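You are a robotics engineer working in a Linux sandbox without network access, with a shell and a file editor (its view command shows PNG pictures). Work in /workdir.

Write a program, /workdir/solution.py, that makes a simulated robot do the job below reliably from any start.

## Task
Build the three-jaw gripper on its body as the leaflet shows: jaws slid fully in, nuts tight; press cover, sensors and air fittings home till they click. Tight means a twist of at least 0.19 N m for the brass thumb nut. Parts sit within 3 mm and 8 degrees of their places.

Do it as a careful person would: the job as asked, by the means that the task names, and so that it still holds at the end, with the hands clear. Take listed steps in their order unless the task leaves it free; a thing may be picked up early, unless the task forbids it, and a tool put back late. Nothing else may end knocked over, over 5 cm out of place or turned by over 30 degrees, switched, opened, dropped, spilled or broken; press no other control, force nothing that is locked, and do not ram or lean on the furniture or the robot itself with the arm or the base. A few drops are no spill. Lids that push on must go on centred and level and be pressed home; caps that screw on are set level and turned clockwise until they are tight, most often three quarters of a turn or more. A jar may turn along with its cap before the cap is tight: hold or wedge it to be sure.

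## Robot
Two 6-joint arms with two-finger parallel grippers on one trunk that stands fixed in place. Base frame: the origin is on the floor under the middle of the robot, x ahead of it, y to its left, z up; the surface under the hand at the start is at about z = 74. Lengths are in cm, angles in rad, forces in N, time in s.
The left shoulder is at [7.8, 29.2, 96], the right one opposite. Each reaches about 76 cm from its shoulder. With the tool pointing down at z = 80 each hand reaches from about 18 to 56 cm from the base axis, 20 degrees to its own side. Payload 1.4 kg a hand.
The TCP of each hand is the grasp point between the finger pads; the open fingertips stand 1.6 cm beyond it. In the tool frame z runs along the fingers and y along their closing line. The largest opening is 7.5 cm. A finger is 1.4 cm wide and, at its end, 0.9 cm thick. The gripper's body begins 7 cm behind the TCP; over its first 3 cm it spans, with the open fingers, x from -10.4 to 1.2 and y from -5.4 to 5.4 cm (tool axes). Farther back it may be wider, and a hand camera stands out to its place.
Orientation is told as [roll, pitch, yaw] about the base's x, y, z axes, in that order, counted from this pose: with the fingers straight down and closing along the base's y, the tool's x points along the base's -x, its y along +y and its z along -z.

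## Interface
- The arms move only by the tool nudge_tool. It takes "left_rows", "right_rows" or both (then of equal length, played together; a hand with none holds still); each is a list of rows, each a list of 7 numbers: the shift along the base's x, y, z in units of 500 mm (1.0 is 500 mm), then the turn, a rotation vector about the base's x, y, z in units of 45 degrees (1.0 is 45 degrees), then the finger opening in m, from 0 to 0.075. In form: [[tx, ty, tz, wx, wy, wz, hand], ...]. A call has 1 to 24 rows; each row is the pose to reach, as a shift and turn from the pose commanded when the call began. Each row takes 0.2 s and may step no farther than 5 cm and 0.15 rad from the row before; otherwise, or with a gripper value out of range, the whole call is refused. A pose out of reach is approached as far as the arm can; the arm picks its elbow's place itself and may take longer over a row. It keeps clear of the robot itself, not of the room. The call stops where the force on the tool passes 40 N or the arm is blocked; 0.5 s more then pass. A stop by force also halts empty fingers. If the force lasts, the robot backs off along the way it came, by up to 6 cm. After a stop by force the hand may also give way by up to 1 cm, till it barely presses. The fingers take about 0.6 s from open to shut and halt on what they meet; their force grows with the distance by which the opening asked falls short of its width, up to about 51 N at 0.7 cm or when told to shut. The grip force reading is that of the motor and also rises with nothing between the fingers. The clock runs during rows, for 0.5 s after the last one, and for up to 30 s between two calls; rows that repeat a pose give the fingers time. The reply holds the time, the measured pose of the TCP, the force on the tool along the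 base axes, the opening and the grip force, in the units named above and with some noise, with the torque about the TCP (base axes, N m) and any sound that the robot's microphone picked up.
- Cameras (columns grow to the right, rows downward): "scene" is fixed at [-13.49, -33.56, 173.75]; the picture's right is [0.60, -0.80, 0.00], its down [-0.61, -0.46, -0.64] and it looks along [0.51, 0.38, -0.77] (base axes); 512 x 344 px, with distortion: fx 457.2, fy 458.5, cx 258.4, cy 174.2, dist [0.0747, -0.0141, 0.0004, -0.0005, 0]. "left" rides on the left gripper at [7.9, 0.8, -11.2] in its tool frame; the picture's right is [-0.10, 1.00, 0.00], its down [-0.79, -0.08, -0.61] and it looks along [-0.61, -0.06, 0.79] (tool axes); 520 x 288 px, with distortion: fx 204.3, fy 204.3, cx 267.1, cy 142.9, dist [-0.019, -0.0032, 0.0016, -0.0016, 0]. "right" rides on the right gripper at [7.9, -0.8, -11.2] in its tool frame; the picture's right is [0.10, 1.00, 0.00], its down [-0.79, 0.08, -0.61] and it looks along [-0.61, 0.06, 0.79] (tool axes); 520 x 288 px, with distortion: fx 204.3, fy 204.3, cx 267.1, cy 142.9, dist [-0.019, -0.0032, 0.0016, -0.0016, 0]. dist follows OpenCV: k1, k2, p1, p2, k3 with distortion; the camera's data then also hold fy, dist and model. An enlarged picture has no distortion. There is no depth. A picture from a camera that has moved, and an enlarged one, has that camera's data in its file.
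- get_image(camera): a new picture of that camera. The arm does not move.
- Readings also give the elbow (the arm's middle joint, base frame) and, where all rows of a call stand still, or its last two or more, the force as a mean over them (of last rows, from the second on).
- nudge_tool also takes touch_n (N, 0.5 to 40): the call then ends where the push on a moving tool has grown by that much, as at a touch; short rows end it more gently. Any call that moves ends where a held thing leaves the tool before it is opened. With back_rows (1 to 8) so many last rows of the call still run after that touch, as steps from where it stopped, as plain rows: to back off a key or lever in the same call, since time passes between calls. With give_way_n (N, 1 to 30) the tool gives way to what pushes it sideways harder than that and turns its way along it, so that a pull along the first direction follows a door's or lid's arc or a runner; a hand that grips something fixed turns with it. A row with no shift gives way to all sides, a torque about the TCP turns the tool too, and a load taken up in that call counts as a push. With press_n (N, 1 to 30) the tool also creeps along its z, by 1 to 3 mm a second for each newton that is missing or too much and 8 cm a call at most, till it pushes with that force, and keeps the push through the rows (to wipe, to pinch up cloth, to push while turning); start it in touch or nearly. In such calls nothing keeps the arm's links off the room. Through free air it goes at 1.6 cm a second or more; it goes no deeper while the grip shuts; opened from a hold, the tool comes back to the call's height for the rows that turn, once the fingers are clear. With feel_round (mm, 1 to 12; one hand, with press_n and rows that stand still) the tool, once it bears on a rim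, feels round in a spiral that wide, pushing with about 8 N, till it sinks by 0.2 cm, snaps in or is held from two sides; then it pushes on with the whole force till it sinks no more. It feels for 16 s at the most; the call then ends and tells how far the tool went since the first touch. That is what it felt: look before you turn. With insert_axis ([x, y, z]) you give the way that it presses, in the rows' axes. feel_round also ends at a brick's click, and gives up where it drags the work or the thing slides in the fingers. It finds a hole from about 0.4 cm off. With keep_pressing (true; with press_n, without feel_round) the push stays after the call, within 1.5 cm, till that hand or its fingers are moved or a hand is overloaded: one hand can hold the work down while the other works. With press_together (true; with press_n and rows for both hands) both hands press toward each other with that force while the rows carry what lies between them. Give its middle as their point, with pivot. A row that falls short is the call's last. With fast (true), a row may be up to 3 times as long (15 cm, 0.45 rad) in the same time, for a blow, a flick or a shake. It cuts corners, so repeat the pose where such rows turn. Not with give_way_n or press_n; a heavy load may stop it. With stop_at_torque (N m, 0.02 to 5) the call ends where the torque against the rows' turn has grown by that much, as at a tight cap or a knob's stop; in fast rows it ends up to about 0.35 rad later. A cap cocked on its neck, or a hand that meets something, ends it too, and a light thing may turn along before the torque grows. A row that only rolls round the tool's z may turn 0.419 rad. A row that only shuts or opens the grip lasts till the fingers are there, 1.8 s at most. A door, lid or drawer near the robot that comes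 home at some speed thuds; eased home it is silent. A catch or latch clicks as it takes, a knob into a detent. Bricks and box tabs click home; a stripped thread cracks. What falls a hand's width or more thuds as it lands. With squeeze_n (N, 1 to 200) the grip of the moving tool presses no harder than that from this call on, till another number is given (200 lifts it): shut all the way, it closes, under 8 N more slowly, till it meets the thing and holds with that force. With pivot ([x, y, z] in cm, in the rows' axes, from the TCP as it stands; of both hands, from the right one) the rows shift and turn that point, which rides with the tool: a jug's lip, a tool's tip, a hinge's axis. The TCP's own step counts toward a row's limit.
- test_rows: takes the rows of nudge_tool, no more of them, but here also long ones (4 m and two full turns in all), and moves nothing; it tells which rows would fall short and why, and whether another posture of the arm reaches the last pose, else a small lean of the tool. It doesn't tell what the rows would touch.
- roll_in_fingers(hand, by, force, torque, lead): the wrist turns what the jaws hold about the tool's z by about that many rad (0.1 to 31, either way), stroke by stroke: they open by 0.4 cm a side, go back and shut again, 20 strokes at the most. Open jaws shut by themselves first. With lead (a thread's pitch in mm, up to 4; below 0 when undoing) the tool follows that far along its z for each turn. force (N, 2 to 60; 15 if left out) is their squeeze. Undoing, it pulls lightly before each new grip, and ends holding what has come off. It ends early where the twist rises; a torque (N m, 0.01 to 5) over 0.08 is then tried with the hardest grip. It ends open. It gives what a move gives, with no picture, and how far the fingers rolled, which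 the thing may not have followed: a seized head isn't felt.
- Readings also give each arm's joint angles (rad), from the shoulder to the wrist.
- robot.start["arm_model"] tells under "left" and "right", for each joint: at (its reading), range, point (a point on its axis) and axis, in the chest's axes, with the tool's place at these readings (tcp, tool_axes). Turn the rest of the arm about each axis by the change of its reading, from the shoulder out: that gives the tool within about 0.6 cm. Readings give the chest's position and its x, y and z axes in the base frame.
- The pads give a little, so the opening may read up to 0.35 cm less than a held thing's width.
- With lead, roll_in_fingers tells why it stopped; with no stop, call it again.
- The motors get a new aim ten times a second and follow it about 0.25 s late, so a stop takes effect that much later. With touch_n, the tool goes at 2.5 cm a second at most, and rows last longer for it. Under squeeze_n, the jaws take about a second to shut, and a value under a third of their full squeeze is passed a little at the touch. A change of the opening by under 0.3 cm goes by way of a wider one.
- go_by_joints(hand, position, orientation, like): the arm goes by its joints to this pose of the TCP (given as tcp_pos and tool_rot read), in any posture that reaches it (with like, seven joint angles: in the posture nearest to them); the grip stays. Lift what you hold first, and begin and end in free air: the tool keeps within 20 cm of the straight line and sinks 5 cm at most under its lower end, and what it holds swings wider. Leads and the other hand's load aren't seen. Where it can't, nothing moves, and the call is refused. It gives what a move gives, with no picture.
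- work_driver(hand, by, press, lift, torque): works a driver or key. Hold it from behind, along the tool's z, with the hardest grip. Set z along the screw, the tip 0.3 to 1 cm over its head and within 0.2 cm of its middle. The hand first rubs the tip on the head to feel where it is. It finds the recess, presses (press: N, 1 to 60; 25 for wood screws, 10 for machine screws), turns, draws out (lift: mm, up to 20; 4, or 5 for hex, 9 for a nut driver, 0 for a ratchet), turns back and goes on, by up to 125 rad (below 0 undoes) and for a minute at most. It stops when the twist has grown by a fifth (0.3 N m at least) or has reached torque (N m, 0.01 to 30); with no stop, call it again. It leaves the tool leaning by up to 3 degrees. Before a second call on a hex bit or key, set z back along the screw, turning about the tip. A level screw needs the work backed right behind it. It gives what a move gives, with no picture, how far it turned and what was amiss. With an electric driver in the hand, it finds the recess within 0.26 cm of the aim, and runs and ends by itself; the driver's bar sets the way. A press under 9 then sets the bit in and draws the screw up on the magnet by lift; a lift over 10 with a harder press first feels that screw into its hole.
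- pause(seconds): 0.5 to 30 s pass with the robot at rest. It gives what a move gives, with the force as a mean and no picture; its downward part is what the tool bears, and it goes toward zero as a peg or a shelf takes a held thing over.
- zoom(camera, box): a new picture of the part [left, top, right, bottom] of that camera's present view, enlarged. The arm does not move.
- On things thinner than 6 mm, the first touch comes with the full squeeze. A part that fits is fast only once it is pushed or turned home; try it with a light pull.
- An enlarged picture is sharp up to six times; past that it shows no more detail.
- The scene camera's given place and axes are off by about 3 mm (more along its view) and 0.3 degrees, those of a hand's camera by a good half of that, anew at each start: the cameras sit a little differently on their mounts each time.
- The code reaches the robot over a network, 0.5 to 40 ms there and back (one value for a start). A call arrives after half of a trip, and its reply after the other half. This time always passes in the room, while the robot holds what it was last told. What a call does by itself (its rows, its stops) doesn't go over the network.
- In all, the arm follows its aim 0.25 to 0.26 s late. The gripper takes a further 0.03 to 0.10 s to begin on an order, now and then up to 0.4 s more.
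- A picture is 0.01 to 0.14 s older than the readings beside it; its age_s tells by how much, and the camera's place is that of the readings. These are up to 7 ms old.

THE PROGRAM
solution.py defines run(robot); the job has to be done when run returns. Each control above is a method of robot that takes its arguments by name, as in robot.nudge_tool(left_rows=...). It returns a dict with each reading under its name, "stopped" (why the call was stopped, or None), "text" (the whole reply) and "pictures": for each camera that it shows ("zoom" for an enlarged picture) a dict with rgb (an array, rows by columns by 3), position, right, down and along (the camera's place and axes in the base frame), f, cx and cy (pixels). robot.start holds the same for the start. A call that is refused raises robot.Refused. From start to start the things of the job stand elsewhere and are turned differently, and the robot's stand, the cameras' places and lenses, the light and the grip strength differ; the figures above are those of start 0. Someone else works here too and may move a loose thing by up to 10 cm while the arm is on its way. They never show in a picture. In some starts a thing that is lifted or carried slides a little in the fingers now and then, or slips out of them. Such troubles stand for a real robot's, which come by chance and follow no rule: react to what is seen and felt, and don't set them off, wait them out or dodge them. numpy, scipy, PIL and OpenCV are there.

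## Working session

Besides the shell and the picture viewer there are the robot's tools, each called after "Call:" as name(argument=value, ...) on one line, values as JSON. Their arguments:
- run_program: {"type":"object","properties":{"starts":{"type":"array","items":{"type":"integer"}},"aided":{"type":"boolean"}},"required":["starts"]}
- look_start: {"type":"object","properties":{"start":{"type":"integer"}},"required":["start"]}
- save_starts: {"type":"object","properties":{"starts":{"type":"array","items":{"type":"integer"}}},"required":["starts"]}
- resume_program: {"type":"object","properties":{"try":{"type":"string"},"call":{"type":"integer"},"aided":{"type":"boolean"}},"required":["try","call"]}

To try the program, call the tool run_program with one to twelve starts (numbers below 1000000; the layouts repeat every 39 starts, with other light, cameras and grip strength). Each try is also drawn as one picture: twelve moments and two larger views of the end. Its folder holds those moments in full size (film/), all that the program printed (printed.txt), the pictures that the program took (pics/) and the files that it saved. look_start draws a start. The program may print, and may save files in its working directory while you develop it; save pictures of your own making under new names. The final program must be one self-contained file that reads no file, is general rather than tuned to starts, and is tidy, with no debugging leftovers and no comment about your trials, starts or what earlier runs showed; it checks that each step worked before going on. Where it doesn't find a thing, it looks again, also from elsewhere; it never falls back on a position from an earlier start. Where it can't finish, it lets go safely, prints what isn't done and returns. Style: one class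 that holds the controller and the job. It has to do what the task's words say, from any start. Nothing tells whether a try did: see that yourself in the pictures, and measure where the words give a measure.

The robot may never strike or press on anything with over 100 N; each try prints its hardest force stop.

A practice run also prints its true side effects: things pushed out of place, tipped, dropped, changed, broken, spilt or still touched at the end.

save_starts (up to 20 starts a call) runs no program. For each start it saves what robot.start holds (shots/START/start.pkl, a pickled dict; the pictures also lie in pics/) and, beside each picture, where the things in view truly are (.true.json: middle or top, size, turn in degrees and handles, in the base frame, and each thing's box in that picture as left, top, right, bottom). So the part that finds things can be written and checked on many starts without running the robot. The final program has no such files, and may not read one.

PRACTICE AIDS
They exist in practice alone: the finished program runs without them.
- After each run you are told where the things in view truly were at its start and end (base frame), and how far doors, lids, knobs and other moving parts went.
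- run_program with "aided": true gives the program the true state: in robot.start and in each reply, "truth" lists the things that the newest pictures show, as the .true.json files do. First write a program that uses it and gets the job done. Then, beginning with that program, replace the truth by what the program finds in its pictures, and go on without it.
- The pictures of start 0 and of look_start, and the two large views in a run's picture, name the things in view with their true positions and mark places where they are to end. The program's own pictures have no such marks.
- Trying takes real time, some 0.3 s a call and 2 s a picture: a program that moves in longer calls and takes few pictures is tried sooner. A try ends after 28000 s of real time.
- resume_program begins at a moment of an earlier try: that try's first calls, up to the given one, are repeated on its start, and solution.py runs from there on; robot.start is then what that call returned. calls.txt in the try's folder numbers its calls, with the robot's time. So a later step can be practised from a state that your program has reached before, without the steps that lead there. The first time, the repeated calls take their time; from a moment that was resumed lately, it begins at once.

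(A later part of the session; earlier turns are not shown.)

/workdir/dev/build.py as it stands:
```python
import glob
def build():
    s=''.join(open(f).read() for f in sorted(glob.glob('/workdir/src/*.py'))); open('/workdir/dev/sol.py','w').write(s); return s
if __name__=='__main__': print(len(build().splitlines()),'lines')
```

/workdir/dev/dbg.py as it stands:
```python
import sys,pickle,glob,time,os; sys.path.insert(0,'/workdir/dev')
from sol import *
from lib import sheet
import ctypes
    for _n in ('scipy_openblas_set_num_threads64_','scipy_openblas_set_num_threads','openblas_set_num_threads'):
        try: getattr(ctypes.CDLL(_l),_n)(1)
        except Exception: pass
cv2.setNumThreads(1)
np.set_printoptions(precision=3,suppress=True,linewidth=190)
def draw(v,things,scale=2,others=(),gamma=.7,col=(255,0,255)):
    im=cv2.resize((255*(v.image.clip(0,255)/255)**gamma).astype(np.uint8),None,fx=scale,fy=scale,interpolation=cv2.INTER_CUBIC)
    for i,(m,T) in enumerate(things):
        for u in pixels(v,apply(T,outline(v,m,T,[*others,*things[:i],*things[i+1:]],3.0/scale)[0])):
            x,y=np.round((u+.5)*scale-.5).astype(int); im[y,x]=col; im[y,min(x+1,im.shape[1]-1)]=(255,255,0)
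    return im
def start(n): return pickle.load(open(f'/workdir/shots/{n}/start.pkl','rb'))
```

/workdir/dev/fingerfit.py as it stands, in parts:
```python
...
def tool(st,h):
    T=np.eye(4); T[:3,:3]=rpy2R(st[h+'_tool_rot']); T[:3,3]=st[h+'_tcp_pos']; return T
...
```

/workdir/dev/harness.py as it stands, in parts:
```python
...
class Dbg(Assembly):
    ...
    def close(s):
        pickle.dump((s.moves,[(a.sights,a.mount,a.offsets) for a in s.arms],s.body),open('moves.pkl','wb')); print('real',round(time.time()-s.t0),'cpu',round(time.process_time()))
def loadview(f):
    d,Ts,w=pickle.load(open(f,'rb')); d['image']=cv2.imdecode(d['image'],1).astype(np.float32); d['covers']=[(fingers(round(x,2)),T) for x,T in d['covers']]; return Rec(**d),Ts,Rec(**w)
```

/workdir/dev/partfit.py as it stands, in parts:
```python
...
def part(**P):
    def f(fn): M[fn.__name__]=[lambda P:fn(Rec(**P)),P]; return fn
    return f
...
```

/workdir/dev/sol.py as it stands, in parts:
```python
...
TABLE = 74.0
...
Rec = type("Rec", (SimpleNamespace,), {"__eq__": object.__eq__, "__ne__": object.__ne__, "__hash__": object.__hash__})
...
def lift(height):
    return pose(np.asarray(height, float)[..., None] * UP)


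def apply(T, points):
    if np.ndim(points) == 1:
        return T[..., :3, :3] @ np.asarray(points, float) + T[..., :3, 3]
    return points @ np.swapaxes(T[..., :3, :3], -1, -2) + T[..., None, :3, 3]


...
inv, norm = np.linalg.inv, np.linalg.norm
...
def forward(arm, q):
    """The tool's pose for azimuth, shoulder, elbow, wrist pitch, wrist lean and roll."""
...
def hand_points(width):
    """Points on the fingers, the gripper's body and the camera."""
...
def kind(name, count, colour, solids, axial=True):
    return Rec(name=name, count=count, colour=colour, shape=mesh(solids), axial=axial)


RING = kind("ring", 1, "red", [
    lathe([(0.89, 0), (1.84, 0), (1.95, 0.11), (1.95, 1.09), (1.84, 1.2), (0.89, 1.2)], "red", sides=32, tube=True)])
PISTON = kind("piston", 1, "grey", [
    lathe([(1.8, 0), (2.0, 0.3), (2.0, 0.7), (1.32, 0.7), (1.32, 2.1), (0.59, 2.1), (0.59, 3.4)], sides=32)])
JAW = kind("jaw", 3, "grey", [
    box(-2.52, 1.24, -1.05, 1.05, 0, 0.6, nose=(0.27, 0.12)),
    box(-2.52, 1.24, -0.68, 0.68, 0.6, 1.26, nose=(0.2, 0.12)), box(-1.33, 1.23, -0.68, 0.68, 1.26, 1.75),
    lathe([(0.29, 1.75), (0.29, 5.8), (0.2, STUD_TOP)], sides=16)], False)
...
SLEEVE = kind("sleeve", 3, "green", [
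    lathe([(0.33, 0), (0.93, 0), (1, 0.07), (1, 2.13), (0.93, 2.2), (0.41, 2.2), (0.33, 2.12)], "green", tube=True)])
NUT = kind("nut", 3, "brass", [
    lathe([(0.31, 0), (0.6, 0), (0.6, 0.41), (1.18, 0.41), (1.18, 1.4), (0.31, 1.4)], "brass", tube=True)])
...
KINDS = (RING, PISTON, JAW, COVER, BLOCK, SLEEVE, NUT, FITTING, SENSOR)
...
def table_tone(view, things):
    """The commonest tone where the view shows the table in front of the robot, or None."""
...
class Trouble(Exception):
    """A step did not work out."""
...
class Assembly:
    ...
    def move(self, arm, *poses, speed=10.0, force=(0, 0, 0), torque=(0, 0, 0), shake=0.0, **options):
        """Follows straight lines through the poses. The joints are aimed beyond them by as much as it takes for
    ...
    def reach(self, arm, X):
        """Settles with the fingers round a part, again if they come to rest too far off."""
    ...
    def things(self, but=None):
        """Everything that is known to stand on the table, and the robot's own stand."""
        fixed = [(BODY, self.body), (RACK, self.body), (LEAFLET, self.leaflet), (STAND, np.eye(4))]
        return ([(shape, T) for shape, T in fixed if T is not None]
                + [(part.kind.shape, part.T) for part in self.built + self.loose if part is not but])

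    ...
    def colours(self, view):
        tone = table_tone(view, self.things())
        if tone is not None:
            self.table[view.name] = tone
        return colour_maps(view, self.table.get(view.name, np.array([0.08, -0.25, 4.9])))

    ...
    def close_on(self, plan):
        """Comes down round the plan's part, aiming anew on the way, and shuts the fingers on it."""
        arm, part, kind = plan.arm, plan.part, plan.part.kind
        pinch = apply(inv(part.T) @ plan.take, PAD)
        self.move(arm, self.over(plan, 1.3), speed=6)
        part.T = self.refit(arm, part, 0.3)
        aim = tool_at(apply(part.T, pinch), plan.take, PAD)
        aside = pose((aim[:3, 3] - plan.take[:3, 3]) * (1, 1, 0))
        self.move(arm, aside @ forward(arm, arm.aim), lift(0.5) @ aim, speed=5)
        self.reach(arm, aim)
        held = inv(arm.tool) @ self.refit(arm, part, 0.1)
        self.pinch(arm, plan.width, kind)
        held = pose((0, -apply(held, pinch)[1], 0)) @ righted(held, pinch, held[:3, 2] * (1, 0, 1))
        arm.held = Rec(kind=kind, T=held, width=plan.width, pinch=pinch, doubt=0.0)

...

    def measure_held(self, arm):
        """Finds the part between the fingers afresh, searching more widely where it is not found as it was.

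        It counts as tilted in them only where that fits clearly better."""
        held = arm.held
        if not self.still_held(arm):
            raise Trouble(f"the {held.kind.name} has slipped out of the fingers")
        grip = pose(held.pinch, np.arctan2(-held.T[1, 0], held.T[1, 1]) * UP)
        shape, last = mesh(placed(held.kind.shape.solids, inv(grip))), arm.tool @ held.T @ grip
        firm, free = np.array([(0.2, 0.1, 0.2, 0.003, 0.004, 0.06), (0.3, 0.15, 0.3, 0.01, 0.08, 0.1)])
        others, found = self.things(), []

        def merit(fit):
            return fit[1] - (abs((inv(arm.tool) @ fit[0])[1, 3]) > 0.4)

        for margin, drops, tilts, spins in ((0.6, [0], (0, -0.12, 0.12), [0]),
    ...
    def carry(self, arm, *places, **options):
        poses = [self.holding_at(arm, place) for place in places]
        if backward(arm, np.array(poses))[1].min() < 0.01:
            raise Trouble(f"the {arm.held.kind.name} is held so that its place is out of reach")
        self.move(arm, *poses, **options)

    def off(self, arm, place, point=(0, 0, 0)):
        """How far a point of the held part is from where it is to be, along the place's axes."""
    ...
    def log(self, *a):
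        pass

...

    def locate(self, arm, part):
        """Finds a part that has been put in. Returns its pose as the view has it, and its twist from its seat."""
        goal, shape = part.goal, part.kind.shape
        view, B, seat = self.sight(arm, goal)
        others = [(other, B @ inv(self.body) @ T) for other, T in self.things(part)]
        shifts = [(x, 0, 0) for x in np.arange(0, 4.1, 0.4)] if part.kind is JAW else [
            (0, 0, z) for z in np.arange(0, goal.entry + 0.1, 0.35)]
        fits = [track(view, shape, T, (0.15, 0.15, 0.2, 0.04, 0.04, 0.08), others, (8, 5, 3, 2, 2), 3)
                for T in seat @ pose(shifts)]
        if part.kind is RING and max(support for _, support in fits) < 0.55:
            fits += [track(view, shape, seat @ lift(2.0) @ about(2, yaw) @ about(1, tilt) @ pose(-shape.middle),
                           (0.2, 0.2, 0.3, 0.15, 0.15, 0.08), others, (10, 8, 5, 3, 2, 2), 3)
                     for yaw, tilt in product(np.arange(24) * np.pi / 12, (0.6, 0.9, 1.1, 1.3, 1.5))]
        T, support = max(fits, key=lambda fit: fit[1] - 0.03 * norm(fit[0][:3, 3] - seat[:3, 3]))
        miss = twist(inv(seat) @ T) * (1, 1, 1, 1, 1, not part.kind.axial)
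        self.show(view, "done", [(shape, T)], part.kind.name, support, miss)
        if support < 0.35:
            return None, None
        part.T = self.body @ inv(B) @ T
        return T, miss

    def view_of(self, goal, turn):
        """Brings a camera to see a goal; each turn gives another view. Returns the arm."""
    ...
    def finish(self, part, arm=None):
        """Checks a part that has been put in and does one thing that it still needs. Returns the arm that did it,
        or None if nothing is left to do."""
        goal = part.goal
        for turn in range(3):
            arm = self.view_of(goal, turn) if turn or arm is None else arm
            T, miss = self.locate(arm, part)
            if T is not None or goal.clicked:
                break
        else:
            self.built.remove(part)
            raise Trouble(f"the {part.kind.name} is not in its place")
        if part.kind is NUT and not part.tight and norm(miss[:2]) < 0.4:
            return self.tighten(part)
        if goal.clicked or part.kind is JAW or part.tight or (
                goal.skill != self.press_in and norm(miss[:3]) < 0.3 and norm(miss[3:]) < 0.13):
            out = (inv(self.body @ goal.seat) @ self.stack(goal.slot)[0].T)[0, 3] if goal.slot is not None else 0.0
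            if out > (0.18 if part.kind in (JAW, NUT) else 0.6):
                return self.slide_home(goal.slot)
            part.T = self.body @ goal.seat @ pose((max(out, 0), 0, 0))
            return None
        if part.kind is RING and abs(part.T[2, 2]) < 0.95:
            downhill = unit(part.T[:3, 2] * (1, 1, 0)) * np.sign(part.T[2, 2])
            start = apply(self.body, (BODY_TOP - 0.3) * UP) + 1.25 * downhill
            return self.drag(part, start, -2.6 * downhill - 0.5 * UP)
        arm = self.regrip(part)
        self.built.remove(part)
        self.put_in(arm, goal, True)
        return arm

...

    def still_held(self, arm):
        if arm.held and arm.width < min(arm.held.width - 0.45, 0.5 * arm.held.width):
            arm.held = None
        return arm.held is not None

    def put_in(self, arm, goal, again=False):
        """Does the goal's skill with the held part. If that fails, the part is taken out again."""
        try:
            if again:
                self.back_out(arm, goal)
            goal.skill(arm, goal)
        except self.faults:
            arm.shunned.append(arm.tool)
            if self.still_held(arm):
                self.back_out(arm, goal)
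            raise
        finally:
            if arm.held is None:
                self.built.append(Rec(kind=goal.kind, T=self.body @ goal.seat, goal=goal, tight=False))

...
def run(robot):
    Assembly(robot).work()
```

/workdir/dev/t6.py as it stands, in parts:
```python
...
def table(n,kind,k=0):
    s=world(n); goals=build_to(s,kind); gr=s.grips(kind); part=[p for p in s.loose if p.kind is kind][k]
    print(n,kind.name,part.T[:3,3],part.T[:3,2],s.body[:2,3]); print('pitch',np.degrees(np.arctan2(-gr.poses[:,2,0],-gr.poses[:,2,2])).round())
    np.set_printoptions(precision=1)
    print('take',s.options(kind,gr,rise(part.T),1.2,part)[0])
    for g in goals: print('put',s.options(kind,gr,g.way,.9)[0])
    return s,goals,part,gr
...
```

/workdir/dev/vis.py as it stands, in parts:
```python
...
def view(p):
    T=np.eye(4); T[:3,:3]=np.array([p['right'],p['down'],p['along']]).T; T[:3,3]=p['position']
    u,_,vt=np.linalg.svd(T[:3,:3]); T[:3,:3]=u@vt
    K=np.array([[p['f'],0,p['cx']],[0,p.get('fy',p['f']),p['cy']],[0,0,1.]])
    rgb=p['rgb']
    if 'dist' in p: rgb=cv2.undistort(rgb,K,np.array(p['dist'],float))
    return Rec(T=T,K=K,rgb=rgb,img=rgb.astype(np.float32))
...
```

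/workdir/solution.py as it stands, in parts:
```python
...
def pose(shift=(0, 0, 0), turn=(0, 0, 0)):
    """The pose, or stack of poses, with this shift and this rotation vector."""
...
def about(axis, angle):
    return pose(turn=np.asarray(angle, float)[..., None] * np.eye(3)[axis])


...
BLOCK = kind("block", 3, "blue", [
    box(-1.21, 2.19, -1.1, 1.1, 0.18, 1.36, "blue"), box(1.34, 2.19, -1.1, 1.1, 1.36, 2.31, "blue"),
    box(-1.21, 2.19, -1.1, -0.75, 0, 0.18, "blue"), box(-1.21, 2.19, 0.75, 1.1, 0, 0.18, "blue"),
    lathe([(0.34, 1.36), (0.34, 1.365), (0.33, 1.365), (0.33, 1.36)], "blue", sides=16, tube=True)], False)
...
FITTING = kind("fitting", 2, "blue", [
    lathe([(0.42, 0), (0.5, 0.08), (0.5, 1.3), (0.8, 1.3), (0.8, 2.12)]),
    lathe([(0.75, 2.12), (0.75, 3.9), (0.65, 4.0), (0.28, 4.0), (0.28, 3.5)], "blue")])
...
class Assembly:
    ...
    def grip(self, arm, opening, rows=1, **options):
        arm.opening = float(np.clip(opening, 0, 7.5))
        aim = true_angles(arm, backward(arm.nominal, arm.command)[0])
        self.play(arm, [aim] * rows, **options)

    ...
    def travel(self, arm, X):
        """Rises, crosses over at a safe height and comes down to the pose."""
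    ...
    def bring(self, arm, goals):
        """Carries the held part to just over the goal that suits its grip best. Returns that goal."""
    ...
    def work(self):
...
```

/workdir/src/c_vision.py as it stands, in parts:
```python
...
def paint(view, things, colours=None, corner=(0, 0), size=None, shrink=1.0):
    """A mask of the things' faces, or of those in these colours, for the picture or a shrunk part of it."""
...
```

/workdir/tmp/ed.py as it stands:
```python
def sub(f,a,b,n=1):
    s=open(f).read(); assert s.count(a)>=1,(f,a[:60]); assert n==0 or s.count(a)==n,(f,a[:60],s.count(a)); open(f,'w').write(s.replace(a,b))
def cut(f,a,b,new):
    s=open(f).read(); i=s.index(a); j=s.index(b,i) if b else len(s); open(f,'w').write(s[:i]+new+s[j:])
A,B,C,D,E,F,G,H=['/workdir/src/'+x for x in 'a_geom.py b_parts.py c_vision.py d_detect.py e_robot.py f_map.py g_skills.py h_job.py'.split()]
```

```bash
cd /workdir; cp -r src tmp/src_048; cat > tmp/p56.py <<'E'
from ed import *
# the grip is checked after every carry
sub(F,'''    def measure_held(self, arm):
        """Finds the part between the fingers afresh, searching more widely where it is not found as it was.

        It counts as tilted in them only where that fits clearly better."""
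        held = arm.held
        if not self.still_held(arm):
            raise Trouble(f"the {held.kind.name} has slipped out of the fingers")
''','''    def still_held(self, arm):
        if arm.held and arm.width < min(arm.held.width - 0.45, 0.5 * arm.held.width):
            arm.held = None
        return arm.held is not None

    def check_grip(self, arm):
        name = arm.held.kind.name
        if not self.still_held(arm):
            raise Trouble(f"the {name} has slipped out of the fingers")

    def measure_held(self, arm):
        """Finds the part between the fingers afresh, searching more widely where it is not found as it was.

        It counts as tilted in them only where that fits clearly better."""
        self.check_grip(arm)
        held = arm.held
''')
cut(H,'    def still_held(self, arm):','    def put_in(','')
sub(F,'''        self.move(arm, *poses, **options)
''','''        self.move(arm, *poses, **options)
        self.check_grip(arm)
''')
# no shaking on the table
sub(F,'''        self.move(arm, aside @ forward(arm, arm.aim), lift(0.5) @ aim, speed=5)
        self.reach(arm, aim)
''','''        tips = apply(aim, hand_points(round(arm.opening, 1)))[:, 2].min() - TABLE
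        clear = lift(0.4 - tips) @ aim if tips < 0.05 else aim  # the fingertips are not to be shaken on the table
        self.move(arm, aside @ forward(arm, arm.aim), lift(0.5) @ clear, speed=5)
        self.reach(arm, clear)
        if clear is not aim:
            self.move(arm, aim, speed=1.5)
''')
# colour must bear a placed part out
sub(G,'''    def locate(self, arm, part):
''','''    def colour_agrees(self, view, kind, T):
        """Whether the colours bear out a part at this pose, for an empty seat has edges much like its part's."""
        mine = paint(view, [(kind.shape, T)], [kind.colour]) > paint(view, view.covers)
        shares = {colour: likeness[mine].sum() / (mine.sum() + 1) for colour, likeness in self.colours(view).items()}
        self.log("colour", kind.name, float(shares["red" if kind is PISTON else kind.colour]))
        if kind is PISTON:
            return shares[RING.colour] < 0.1
        return kind.colour == "grey" or shares[kind.colour] > (0.08 if kind is RING else 0.3)

    def locate(self, arm, part):
''')
sub(G,'''        if support < 0.35:
            return None, None
''','''        if support < 0.35 or not self.colour_agrees(view, part.kind, T):
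            return None, None
''')
# a second look before a part is taken out again
sub(G,'''        goal = part.goal
        for turn in range(3):
            arm = self.view_of(goal, turn) if turn or arm is None else arm
            T, miss = self.locate(arm, part)
            if T is not None or goal.clicked:
                break
        else:
            self.built.remove(part)
''','''        goal, miss = part.goal, None
        for turn in range(3):
            arm = self.view_of(goal, turn) if turn or arm is None else arm
            T, seen = self.locate(arm, part)
            miss = miss if T is None else seen
            seated = T is not None and norm(miss[:3]) < 0.3 and norm(miss[3:]) < 0.13
            if goal.clicked or seated or T is not None and goal.skill != self.lower_in:
                break
        if miss is None and not goal.clicked:
            self.built.remove(part)
''')
sub(G,'''        if goal.clicked or part.kind is JAW or part.tight or (
                goal.skill != self.press_in and norm(miss[:3]) < 0.3 and norm(miss[3:]) < 0.13):
''','''        if goal.clicked or part.kind is JAW or part.tight or seated and goal.skill != self.press_in:
''')
E
cd tmp && python3 p56.py && cd .. && python3 dev/build.py; grep -n -B12 -A8 "lower \[" runs/047_start190/log.txt | sed -n '/v\/171_done/,+14p' | cut -c1-150; grep -n "def in_sight" -A14 src/c_vision.py; cat dev/dragtest.py | head -40
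```

```text
2106 lines
267-[403 538s] v/171_done block 0.481 [-0.166 -0.097  2.284  0.022  0.037  0.   ]
268-[407 546s] v/172_between 0.382 [-0.15   0.65  -0.324] [-0.022 -0.036 -0.002]
269-[409 551s] reach [-0.183 -0.122 -0.005]
270-[410 553s] reach [ 0.07   0.037 -0.041]
271-[411 553s] v/173_between 0.285 [-0.018  0.17  -0.099] [-0.    -0.     0.004]
272-[411 553s] TROUBLE the block has been moved
--
312-[480 652s] gripped block right 2.04 2.2 pitch 11.437
313-[482 653s] v/202_held 0.629 0.636 [ 0.092  0.029 -0.092  0.001  0.     0.021] [-0.184  0.029  1.287]
314-[482 653s] bring 0.4 [ 47.989 -10.035  79.674]
315-[485 658s] v/203_held 0.511 0.562 [ 0.103  0.01  -0.076  0.    -0.003  0.007] [-0.27   0.039  1.382]
316-[486 658s] v/204_body 0.688 [ 0.083 -0.135 -0.123  0.001  0.008 -0.001]
317-[486 658s] v/205_stack 0.811 [ 0.05  -0.01   0.004  0.     0.001  0.002]
318-[488 663s] v/206_held 0.557 0.533 [-0.095 -0.018  0.067  0.    -0.004 -0.014] [-0.189  0.021  1.297]
319-[489 663s] v/207_body 0.671 [ 0.084  0.023 -0.109  0.     0.006  0.006]
62:def in_sight(view, points, things, margin=0):
63-    """The share of the points that the view shows."""
64-    return (inside(view, pixels(view, points), margin) & ~hidden(view, points, [*view.covers, *things])).mean()
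65-
66-
67-def outline(view, shape, T, others=(), step=4.0, creases=True):
68-    """Points along the shape's edges that the view shows, with the edges' normals in the picture."""
69-    front = facing(view, shape, T)[shape.sides]
70-    edges = shape.edges[(front[:, 0] != front[:, 1]) | (shape.crease & front.all(1) & creases)]
71-    edges = edges[(apply(inv(view.T) @ T, shape.points)[edges, 2] > 1).all(1)]
72-    along = np.diff(pixels(view, apply(T, shape.points))[edges], axis=1)[:, 0]
73-    lengths = np.minimum(norm(along, axis=1), 1500)
74-    marks = np.arange(step / 2, lengths.sum(), step)
75-    k = np.searchsorted(np.cumsum(lengths), marks)
76-    rest = ((np.cumsum(lengths)[k] - marks) / lengths[k])[:, None]
import sys; sys.path.insert(0,'/workdir/dev')
from harness import *
class T(Dbg):
    def go(s):
        s.prepare(); s.survey(KINDS); s.mark_field(); steps=s.steps()
        far=[p for p in s.loose if p.T[0,3]>72]
        if far or s.missing(NUT):
            for _ in range(4):
                far=sorted([p for p in s.loose if p.kind is NUT],key=lambda p:-p.T[0,3])[:1]
                try: s.deliver(NUT,far,s.spots(NUT,NUT.rests[:1],far[0]))
                except s.faults as t: s.recover(t)
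                if max(p.T[0,3] for p in s.loose if p.kind is NUT)<66: break
            return
        # ring: let it fall on its edge into the bore
        ring=[p for p in s.loose if p.kind is RING][0]; goal=steps[0][0]
        for attempt in range(1):
            ways=[s.body@lift(BODY_TOP+1.3+h)@about(2,y)@about(1,1.25)@pose(-RING.shape.middle) for y in np.arange(8)*np.pi/4 for h in (0,)]
            goals=[Rec(kind=RING,seat=None,T=W,way=rise(W),price=0.) for W in ways]
            s.body,b=s.body,None
            plan=s.plan([ring],goals); s.log('plan',plan.cost,plan.goal in goals)
            plan=s.take(plan); arm=plan.arm; s.measure_held(arm); g=s.bring(arm,goals)
            B=s.sight(arm,goal)[1]; W=B@inv(s.body)@g.T
            s.settle(arm,s.holding_at(arm,lift(1.5)@W)); s.settle(arm,s.holding_at(arm,W),0.7); s.let_go(arm)
            s.built.append(Rec(kind=RING,T=s.body@goal.seat,goal=goal,tight=False))
            s.do_step(steps[0])
def run(robot):
    s=T(robot)
    try: s.go()
    except Exception: traceback.print_exc(file=sys.stdout)
    s.close()
```

```bash
cd /workdir; cat > tmp/p57.py <<'E'
from ed import *
sub(G,'shares[kind.colour] > (0.08 if kind is RING else 0.3)','shares[kind.colour] > (0.08 if kind in (RING, SLEEVE, NUT) else 0.4)')
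E
cd tmp && python3 p57.py && cd .. && python3 dev/build.py; cat > tmp/present.py <<'E'
import sys; sys.path.insert(0,'/workdir/dev')
from harness import *
from multiprocessing import Pool
cv2.setNumThreads(1)
K={k.name:k for k in KINDS}
def job(run):
    s=Assembly.__new__(Assembly); s.table={}; s.loose=[]; out=[]; last=[]
    s.log=lambda *a: last.append(a[-1])
    for l in open(run+'/log.txt'):
        if '_done ' in l or '_scan ' in l:
            p=l.split('] ',1)[1].split(); view,Ts,w=loadview(f'{run}/{p[0]}.pkl')
            s.body,s.leaflet,s.built=w.body,w.leaflet,[Rec(kind=K[n],T=t) for n,t in w.built]
            if '_scan ' in l:
                t=table_tone(view,s.things())
                if t is not None: s.table[view.name]=t
            elif K[p[1]].colour!='grey' or p[1]=='piston':
                ok=s.colour_agrees(view,K[p[1]],Ts[0]); out.append((p[1],last[-1],ok,run[5:],p[0]))
    return out
res=sum(Pool(2).map(job,sorted(glob.glob('runs/04[367]_start*'))),[])
for k in K:
    R=sorted([r for r in res if r[0]==k],key=lambda r:r[1]*(-1 if k=='piston' else 1))
    if R: print(k,len(R),'rejected',sum(not r[2] for r in R),[(round(r[1],2),r[3],r[4]) for r in R[:3]])
E
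OMP_NUM_THREADS=1 OPENBLAS_NUM_THREADS=1 timeout 570 python3 tmp/present.py
```

```text
2106 lines
ring 37 rejected 0 [(0.27, '046_start182', 'v/060_done'), (0.34, '047_start166', 'v/068_done'), (0.36, '046_start127', 'v/072_done')]
piston 36 rejected 0 [(0.0, '043_start132', 'v/085_done'), (0.0, '043_start134', 'v/083_done'), (0.0, '043_start135', 'v/090_done')]
block 128 rejected 0 [(0.58, '043_start147', 'v/164_done'), (0.65, '047_start190', 'v/171_done'), (0.67, '046_start127', 'v/197_done')]
sleeve 109 rejected 0 [(0.77, '043_start145', 'v/220_done'), (0.78, '046_start162', 'v/244_done'), (0.78, '043_start132', 'v/211_done')]
nut 1621 rejected 0 [(0.4, '043_start137', 'v/283_done'), (0.43, '043_start137', 'v/438_done'), (0.47, '047_start175', 'v/348_done')]
fitting 72 rejected 0 [(0.96, '047_start173', 'v/382_done'), (0.97, '046_start162', 'v/495_done'), (0.97, '047_start183', 'v/438_done')]
sensor 72 rejected 0 [(0.71, '046_start127', 'v/543_done'), (0.76, '047_start175', 'v/433_done'), (0.77, '043_start136', 'v/495_done')]
```

```bash
cd /workdir; cat > dev/droptest.py <<'E'
import sys; sys.path.insert(0,'/workdir/dev')
from harness import *
class T(Dbg):
    def put_in(s,arm,goal,again=False):
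        kind=goal.kind
        if kind in s.todo and not again:
            s.todo.remove(kind); back=forward(arm,arm.aim)
            try:
                spots=[p for p in s.spots(kind,kind.rests[:1],None,[(0,0.0)]) if p.T[0,3]>29] 
                spot=s.bring(arm,spots)
                s.move(arm,pose(arm.tool[:3,3])@about(1,0.0)@pose(-arm.tool[:3,3])@lift(-2)@arm.tool)
                s.log('INJECT drop',kind.name,arm.tool[:3,3]); s.grip(arm,arm.held.width+1.5,2)
                s.move(arm,lift(5)@arm.tool); s.grip(arm,0,2); s.travel(arm,back)
            except s.faults as t: s.log('INJECT failed',t); raise
        super().put_in(arm,goal,again)
def run(robot):
    s=T(robot); s.todo=[PISTON,JAW,BLOCK,SLEEVE,NUT,FITTING]
    try: s.work()
    except Exception: traceback.print_exc(file=sys.stdout)
    s.close()
E
cp dev/droptest.py solution.py
```

```text
(no output)
```

Call:
run_program(starts=[221,232,188,192])

```text
start 221: the program ran to its end; ended at 2644 s after 1946 calls; force stops 0; side effects: none; picture: runs/049_start221/film.png
truly, at the start (base frame, cm): red buffer ring middle [54.0, 12.5, 74.6], turned -142.0 degrees; steel piston middle [45.6, 8.4, 75.7], turned -61.0 degrees; dark steel jaw middle [52.3, 4.3, 76.9], turned -14.0 degrees; blue stepped block middle [67.9, 4.4, 75.1], turned -40.0 degrees; green grip sleeve middle [41.6, -34.0, 75.1], turned 175.0 degrees; dark steel jaw middle [43.1, 16.9, 76.9], turned -120.0 degrees; blue stepped block middle [55.0, 33.7, 75.1], turned -133.0 degrees; green grip sleeve middle [50.5, -44.4, 75.1], turned -86.0 degrees; dark steel jaw middle [68.2, -4.0, 76.9], turned 157.0 degrees; blue stepped block middle [37.4, 19.3, 75.1], turned 126.0 degrees; green grip sleeve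 middle [44.6, -41.6, 75.1], turned 66.0 degrees; black round cover middle [37.3, -8.5, 74.7], turned -102.0 degrees; brass thumb nut middle [44.7, -30.0, 74.7], turned -172.0 degrees; brass thumb nut middle [66.2, -21.3, 74.7], turned 104.0 degrees; brass thumb nut middle [71.3, -25.5, 74.7], turned -175.0 degrees; orange sensor middle [37.9, -35.8, 76.7], turned -116.0 degrees
truly, at the end (base frame, cm): blue stepped block middle [58.4, -10.0, 80.8], turned 0.0 degrees; green grip sleeve middle [52.0, -6.5, 82.2], turned -165.0 degrees; dark steel jaw middle [52.4, -12.8, 81.1], turned -121.0 degrees; blue stepped block middle [51.8, -13.8, 80.8], turned -120.0 degrees; green grip sleeve middle [52.0, -13.4, 82.2], turned -15.0 degrees; dark steel jaw middle [52.3, -7.1, 81.1], turned 119.0 degrees; blue stepped block middle [51.7, -6.1, 80.8], turned 120.0 degrees; green grip sleeve middle [58.0, -10.0, 82.2], turned -156.0 degrees; black round cover middle [54.0, -10.0, 80.4], turned -89.0 degrees; brass thumb nut middle [52.0, -13.4, 84.0], turned 28.0 degrees; brass thumb nut middle [58.0, -10.0, 84.0], turned 112.0 degrees; brass thumb nut middle [52.0, -6.5, 84.0], turned -149.0 degrees; orange sensor middle [46.0, -13.9, 78.6], turned -103.0 degrees; orange sensor middle [46.0, -6.1, 78.6], turned -128.0 degrees; blue air fitting middle [46.0, -8.7, 77.9], turned 123.0 degrees; blue air fitting middle [46.0, -11.3, 77.9], turned 162.0 degrees
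Trouble: the right arm was stopped: stopped in row 7 (right hand): the held thing left the tool; the commanded pose is now the measured one.
Trouble: the piston has slipped out of the fingers.
Trouble: the piston is not in its place.
Trouble: the piston is no longer where it was.
Trouble: the piston has slipped out of the fingers.
Trouble: the right arm was stopped: stopped in row 1 (right hand): the held thing left the tool; the commanded pose is now the measured one.
Trouble: the jaw has slipped out of the fingers.
Trouble: the jaw is not in its place.
Trouble: the jaw does not enter its slot.
Trouble: the block has slipped out of the fingers.
Trouble: the block is not in its place.
Trouble: the block cannot be gripped as planned.
Trouble: the block cannot be gripped as planned.
Trouble: the sleeve has slipped out of the fingers.
Trouble: the sleeve is not in its place.
Trouble: the nut has slipped out of the fingers.
Trouble: the nut is not in its place.
Trouble: the fitting has slipped out of the fingers.
Trouble: the fitting is not in its place.
The gripper is built.
real 4367 cpu 371

start 232: the program ran to its end; ended at 651 s after 628 calls; force stops 0; side effects: none; picture: runs/049_start232/film.png
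truly, at the start (base frame, cm): red buffer ring middle [57.3, 21.1, 74.6], turned 42.0 degrees; steel piston middle [43.3, 26.5, 75.7], turned 2.0 degrees; dark steel jaw middle [59.7, 28.3, 76.9], turned -118.0 degrees; blue stepped block middle [32.5, 44.2, 75.1], turned 173.0 degrees; green grip sleeve middle [27.8, -16.5, 75.1], turned 45.0 degrees; dark steel jaw middle [26.6, 8.1, 76.9], turned 29.0 degrees; blue stepped block middle [41.2, 34.0, 75.1], turned -158.0 degrees; green grip sleeve middle [31.2, -3.2, 75.1], turned -117.0 degrees; dark steel jaw middle [36.4, 24.5, 76.9], turned 46.0 degrees; blue stepped block middle [40.6, 39.5, 75.1], turned -36.0 degrees; green grip sleeve middle [32.6, 1.3, 75.1], turned -110.0 degrees; black round cover middle [59.1, 36.3, 74.7], turned -84.0 degrees; brass thumb nut middle [40.8, -5.6, 74.7], turned 59.0 degrees; brass thumb nut middle [43.1, -17.3, 74.7], turned 15.0 degrees; brass thumb nut middle [57.8, -13.9, 74.7], turned -22.0 degrees; orange sensor middle [37.6, -25.2, 76.7], turned 144.0 degrees
truly, at the end (base frame, cm): steel piston middle [44.0, 10.0, 79.1], turned 11.0 degrees; dark steel jaw middle [59.7, 28.3, 76.9], turned -118.0 degrees; blue stepped block middle [43.8, 26.3, 75.1], turned 168.0 degrees; green grip sleeve middle [27.8, -16.5, 75.1], turned 45.0 degrees; dark steel jaw middle [47.2, 10.0, 81.1], turned 0.0 degrees; green grip sleeve middle [31.2, -3.2, 75.1], turned -117.0 degrees; dark steel jaw middle [42.3, 7.2, 81.1], turned -120.0 degrees; green grip sleeve middle [32.6, 1.3, 75.1], turned -110.0 degrees; black round cover middle [44.0, 10.0, 80.4], turned 28.0 degrees; brass thumb nut middle [40.8, -5.6, 74.7], turned 59.0 degrees; brass thumb nut middle [43.1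, -17.3, 74.7], turned 15.0 degrees; brass thumb nut middle [57.8, -13.9, 74.7], turned -22.0 degrees; orange sensor middle [37.6, -25.2, 76.7], turned 144.0 degrees; orange sensor middle [55.7, -19.3, 76.7], turned 38.0 degrees; blue air fitting middle [25.9, 2.5, 76.0], turned 149.0 degrees
Trouble: the piston has slipped out of the fingers.
Trouble: the piston is not in its place.
Trouble: the jaw has slipped out of the fingers.
Trouble: the jaw has been moved.
Trouble: the jaw has been moved.
Trouble: the block has slipped out of the fingers.
Trouble: a jaw is not seen well.
Trouble: a jaw is not seen well.
Trouble: a jaw is not seen well.
Trouble: a jaw is not seen well.
Trouble: a jaw is not seen well.
Trouble: a jaw is not seen well.
Trouble: a jaw is not seen well.
Trouble: a jaw is not seen well.
Trouble: a jaw is not seen well.
Trouble: a jaw is not seen well.
Trouble: a jaw is not seen well.
Trouble: a jaw is not seen well.
Trouble: a jaw is not seen well.
Trouble: a jaw is not seen well.
Trouble: a jaw is not seen well.
Trouble: a jaw is not seen well.
Trouble: a jaw is not seen well.
Trouble: a jaw is not seen well.
Trouble: a jaw is not seen well.
Trouble: a jaw is not seen well.
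Trouble: a jaw is not seen well.
Trouble: a jaw is not seen well.
Trouble: a jaw is not seen well.
Trouble: a jaw is not seen well.
Trouble: a jaw is not seen well.
Trouble: a jaw is not seen well.
Trouble: a jaw is not seen well.
Trouble: a jaw is not seen well.
Trouble: a jaw is not seen well.
Trouble: a jaw is not seen well.
Trouble: a jaw is not seen well.
Trouble: the step with the block is not done, nor those after it.
Not finished: the step with the block is not done, nor those after it.
real 906 cpu 137

start 188: the program ran to its end; ended at 1270 s after 1095 calls; force stops 0; side effects: none; picture: runs/049_start188/film.png
truly, at the start (base frame, cm): red buffer ring middle [25.4, 25.1, 74.6], turned -82.0 degrees; steel piston middle [33.5, -15.8, 75.7], turned 113.0 degrees; dark steel jaw middle [33.3, 17.8, 76.9], turned 98.0 degrees; blue stepped block middle [41.4, 22.8, 75.1], turned -133.0 degrees; green grip sleeve middle [44.8, -36.9, 75.1], turned 117.0 degrees; dark steel jaw middle [43.8, 27.7, 76.9], turned 1.0 degrees; blue stepped block middle [55.0, 42.5, 75.1], turned 84.0 degrees; green grip sleeve middle [23.9, -3.1, 75.1], turned 91.0 degrees; dark steel jaw middle [31.6, 7.9, 76.9], turned -27.0 degrees; blue stepped block middle [35.2, 34.4, 75.1], turned -35.0 degrees; green grip sleeve middle [60.1, -15.8, 75.1], turned -113.0 degrees; black round cover middle [53.6, 30.4, 74.7], turned -117.0 degrees; brass thumb nut middle [28.8, -34.8, 74.7], turned 27.0 degrees; brass thumb nut middle [57.8, -20.1, 74.7], turned 5.0 degrees; brass thumb nut middle [37.5, -33.3, 74.7], turned 71.0 degrees; orange sensor middle [41.6, -6.1, 77.5], turned 5.0 degrees
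truly, at the end (base frame, cm): dark steel jaw middle [47.2, 0.0, 81.1], turned 0.0 degrees; blue stepped block middle [41.8, 3.9, 80.8], turned 121.0 degrees; green grip sleeve middle [44.8, -36.9, 75.1], turned 117.0 degrees; dark steel jaw middle [42.3, 2.9, 81.1], turned 120.0 degrees; blue stepped block middle [48.4, 0.0, 80.8], turned 1.0 degrees; green grip sleeve middle [23.9, -3.1, 75.1], turned 91.0 degrees; dark steel jaw middle [39.7, -16.2, 76.9], turned -45.0 degrees; blue stepped block middle [41.7, -3.7, 80.3], turned -120.0 degrees; green grip sleeve middle [60.1, -15.8, 75.1], turned -113.0 degrees; black round cover middle [43.9, 0.0, 80.4], turned 111.0 degrees; brass thumb nut middle [28.8, -34.8, 74.7], turned 27.0 degrees; brass thumb nut middle [57.8, -20.1, 74.7], turned 5.0 degrees; brass thumb nut middle [37.5, -33.3, 74.7], turned 71.0 degrees; orange sensor middle [28.0, 1.9, 76.7], turned 73.0 degrees; orange sensor middle [61.5, -35.7, 76.7], turned -103.0 degrees; blue air fitting middle [28.5, -9.6, 74.8], turned 4.0 degrees
Trouble: the piston has slipped out of the fingers.
Trouble: the piston is not in its place.
Trouble: the jaw has slipped out of the fingers.
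Trouble: the block has slipped out of the fingers.
Trouble: the block is not in its place.
Trouble: a jaw is not seen well.
Trouble: a jaw is not seen well.
Trouble: a jaw is not seen well.
Trouble: a jaw is not seen well.
Trouble: a jaw is not seen well.
Trouble: a jaw is not seen well.
Trouble: a jaw is not seen well.
Trouble: a jaw is not seen well.
Trouble: a jaw is not seen well.
Trouble: a jaw is not seen well.
Trouble: a jaw is not seen well.
Trouble: a jaw is not seen well.
Trouble: a jaw is not seen well.
Trouble: a jaw is not seen well.
Trouble: a jaw is not seen well.
Trouble: a jaw is not seen well.
Trouble: the block is not in its place.
Trouble: a jaw is not seen well.
Trouble: the block is not in its place.
Trouble: no block is found that can be gripped and set down.
Trouble: no block is found that can be gripped and set down.
Trouble: no block is found that can be gripped and set down.
Trouble: the step with the block is not done, nor those after it.
Not finished: the step with the block is not done, nor those after it.
real 1783 cpu 291

start 192: the program ran to its end; ended at 2364 s after 1695 calls; force stops 0; side effects: none; picture: runs/049_start192/film.png
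truly, at the start (base frame, cm): red buffer ring middle [37.8, -2.8, 74.6], turned -177.0 degrees; steel piston middle [44.6, 14.1, 75.7], turned -98.0 degrees; dark steel jaw middle [55.6, 34.4, 76.9], turned 96.0 degrees; blue stepped block middle [48.6, 6.6, 75.1], turned -166.0 degrees; green grip sleeve middle [39.1, -10.2, 75.1], turned -152.0 degrees; dark steel jaw middle [52.9, 18.5, 76.9], turned 71.0 degrees; blue stepped block middle [39.4, 23.3, 75.1], turned 123.0 degrees; green grip sleeve middle [52.5, -23.2, 75.1], turned -22.0 degrees; dark steel jaw middle [58.3, -0.9, 76.9], turned 161.0 degrees; blue stepped block middle [32.7, 13.8, 75.1], turned 40.0 degrees; green grip sleeve middle [42.6, -37.6, 75.1], turned 47.0 degrees; black round cover middle [38.7, 5.3, 74.7], turned 7.0 degrees; brass thumb nut middle [65.7, -27.5, 74.7], turned 136.0 degrees; brass thumb nut middle [45.7, -29.7, 74.7], turned 129.0 degrees; brass thumb nut middle [46.5, -22.7, 74.7], turned -71.0 degrees; orange sensor middle [69.4, -37.2, 76.7], turned 113.0 degrees
truly, at the end (base frame, cm): dark steel jaw middle [52.3, -12.9, 81.1], turned -121.0 degrees; blue stepped block middle [51.7, -13.9, 80.8], turned -120.0 degrees; green grip sleeve middle [52.0, -6.6, 82.2], turned -19.0 degrees; dark steel jaw middle [57.2, -10.0, 81.1], turned -1.0 degrees; blue stepped block middle [51.8, -6.1, 80.8], turned 119.0 degrees; green grip sleeve middle [52.0, -13.5, 82.2], turned 56.0 degrees; dark steel jaw middle [52.4, -7.2, 81.1], turned 119.0 degrees; blue stepped block middle [58.4, -10.0, 80.8], turned -1.0 degrees; green grip sleeve middle [58.0, -10.0, 82.2], turned 141.0 degrees; black round cover middle [54.0, -10.0, 80.4], turned -171.0 degrees; brass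 thumb nut middle [57.9, -10.0, 84.0], turned 126.0 degrees; brass thumb nut middle [52.0, -13.5, 84.0], turned -173.0 degrees; brass thumb nut middle [52.0, -6.6, 84.0], turned -1.0 degrees; orange sensor middle [46.0, -6.1, 78.6], turned -175.0 degrees; orange sensor middle [46.0, -13.9, 78.6], turned -105.0 degrees; blue air fitting middle [46.0, -11.3, 77.9], turned 13.0 degrees
Trouble: the piston has slipped out of the fingers.
Trouble: the piston is not in its place.
Trouble: the jaw has slipped out of the fingers.
Trouble: the jaw is not in its place.
Trouble: the block has slipped out of the fingers.
Trouble: the block is not in its place.
Trouble: the sleeve has slipped out of the fingers.
Trouble: the sleeve is not in its place.
Trouble: the nut has slipped out of the fingers.
Trouble: the nut is not in its place.
Trouble: the fitting has slipped out of the fingers.
Trouble: the fitting is not in its place.
The gripper is built.
real 4088 cpu 350
```

```bash
cd /workdir; cp tmp/release_048.py solution.py; for n in 221 232 188 192; do echo == $n; awk '/INJECT drop jaw/{f=1} f&&/_done jaw|TROUBLE|_stack|STEP DONE|gripped/{print; if(++c>9) exit}' runs/049_start$n/log.txt | cut -c1-140; done; grep -h "colour" runs/049_start*/log.txt | awk '{k=$4; v=$5; if((k=="piston"&&v>0.02)||(k!="piston"&&v<0.5&&k!="ring")) printf "%s %s; ",k,v}'; echo; grep -h -A3 "INJECT drop" runs/049_start221/log.txt | grep -c .
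```

```text
== 221
[303 310s] TROUBLE the jaw has slipped out of the fingers
[312 324s] v/133_done jaw 0.16 [-0.033 -0.009 -0.012 -0.006 -0.002  0.02 ]
[315 328s] v/135_done jaw 0.209 [-0.012  0.064 -0.025 -0.011  0.015  0.023]
[318 331s] v/137_done jaw 0.178 [-0.024  0.012 -0.045 -0.005  0.007 -0.009]
[318 331s] TROUBLE the jaw is not in its place
[337 349s] gripped jaw right 0.46 0.6 pitch 24.045
[357 375s] v/152_done jaw 0.766 [-0.032 -0.02  -0.017  0.004  0.028  0.009]
[371 390s] gripped jaw right 0.45 0.6 pitch 42.943
[394 421s] v/164_done jaw 0.505 [ 0.296  0.036 -0.013  0.002  0.001  0.016]
[402 431s] gripped jaw right 0.44 0.6 pitch 30.312
== 232
[234 251s] TROUBLE the jaw has slipped out of the fingers
[242 257s] v/103_done jaw 0.26 [-0.018  0.116 -0.035  0.007  0.003  0.015]
[245 261s] v/105_done jaw 0.389 [ 1.227  0.067  0.002  0.024 -0.006 -0.006]
[249 265s] TROUBLE the jaw has been moved
[256 270s] v/109_done jaw 0.287 [-0.003  0.112 -0.012  0.002  0.003  0.014]
[259 274s] v/111_done jaw 0.368 [ 1.247  0.068  0.023  0.023 -0.003 -0.017]
[266 282s] TROUBLE the jaw has been moved
[274 290s] v/117_done jaw 0.247 [-0.032  0.109 -0.059  0.02   0.009  0.021]
[277 293s] v/119_done jaw 0.39 [ 0.049  0.076  0.055  0.027  0.005 -0.007]
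[292 309s] gripped jaw left 0.45 0.6 pitch 11.582
== 188
[302 349s] TROUBLE the jaw has slipped out of the fingers
[309 355s] v/121_done jaw 0.402 [-0.01  -0.043  0.007 -0.01   0.004  0.005]
[325 377s] gripped jaw left 0.48 0.6 pitch 11.018
[345 404s] v/134_done jaw 0.735 [ 0.011 -0.041 -0.167  0.014  0.014  0.022]
[358 419s] gripped jaw left 0.48 0.6 pitch 22.64
[381 454s] v/146_done jaw 0.682 [ 0.037 -0.034 -0.116  0.002  0.024 -0.009]
[381 454s] STEP DONE jaw
[396 472s] gripped cover left 4.45 4.6 pitch 11.787
[412 493s] STEP DONE cover
[426 511s] gripped block left 2.1 2.2 pitch 12.647
== 192
[228 246s] TROUBLE the jaw has slipped out of the fingers
[237 259s] v/098_done jaw 0.193 [ 0.768  0.027 -0.007  0.006  0.     0.004]
[240 262s] v/100_done jaw 0.234 [-0.052  0.06  -0.047 -0.01   0.003  0.024]
[243 266s] v/102_done jaw 0.188 [-0.004 -0.014  0.027 -0.011 -0.007  0.014]
[243 266s] TROUBLE the jaw is not in its place
[261 284s] gripped jaw right 0.44 0.6 pitch 18.718
[284 318s] v/116_done jaw 0.708 [ 0.021  0.015 -0.077 -0.005  0.005 -0.028]
[297 334s] gripped jaw right 0.44 0.6 pitch 31.201
[319 364s] v/128_done jaw 0.866 [-0.048 -0.018 -0.168  0.021  0.003  0.007]
[336 387s] gripped jaw left 0.46 0.6 pitch 17.443
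piston 0.449; block 0.168; block 0.014; block 0.157; block 0.183; block 0.199; block 0.14; 
29
```

```bash
cd /workdir; ls; ls src tmp | head -150; wc -l src/*; cat tmp/ed.py
```

```text
dev
pics
runs
shots
solution.py
src
start0
tmp
src:
a_geom.py
b_parts.py
c_vision.py
d_detect.py
e_robot.py
f_map.py
g_skills.py
h_job.py

tmp:
a.py
absent.pkl
absent.py
absent2.py
bodies.pkl
body.pkl
bound.pkl
bs.py
bs2.py
bs_block.pkl
bs_sleeve.pkl
cv_keep.py
ed.py
far.py
g.pkl
gl.py
insp.txt
kdata.pkl
l.txt
l2.txt
load.txt
m.png
m1.png
mc1.txt
mc2.txt
o1.txt
o2.txt
p1.py
p10.py
p2.py
p3.py
p4.py
p40.py
p41.py
p42.py
p43.py
p44.py
p45.py
p46.py
p47.py
p48.py
p49.py
p5.py
p50.py
p51.py
p52.py
p53.py
p54.py
p55.py
p56.py
p57.py
p6.py
p7.py
p8.py
p9.py
ph.py
present.py
prof
rel.py
release_045.py
release_048.py
s0.png
sheet.py
sol_033.py
sol_old.py
src_030
src_033
src_036
src_038
src_039
src_043
src_045
src_048
src_before54
t1.py
t11.py
t12.py
t13.py
t2.py
t20.py
t21.py
t22.py
t3.py
t4.py
t5.py
t6.py
t7.py
t8.py
t9.py
tones.pkl
vis.pkl
vis.py
   271 src/a_geom.py
   102 src/b_parts.py
   253 src/c_vision.py
    98 src/d_detect.py
   377 src/e_robot.py
   459 src/f_map.py
   377 src/g_skills.py
   169 src/h_job.py
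  2106 total
def sub(f,a,b,n=1):
    s=open(f).read(); assert s.count(a)>=1,(f,a[:60]); assert n==0 or s.count(a)==n,(f,a[:60],s.count(a)); open(f,'w').write(s.replace(a,b))
def cut(f,a,b,new):
    s=open(f).read(); i=s.index(a); j=s.index(b,i) if b else len(s); open(f,'w').write(s[:i]+new+s[j:])
A,B,C,D,E,F,G,H=['/workdir/src/'+x for x in 'a_geom.py b_parts.py c_vision.py d_detect.py e_robot.py f_map.py g_skills.py h_job.py'.split()]
```

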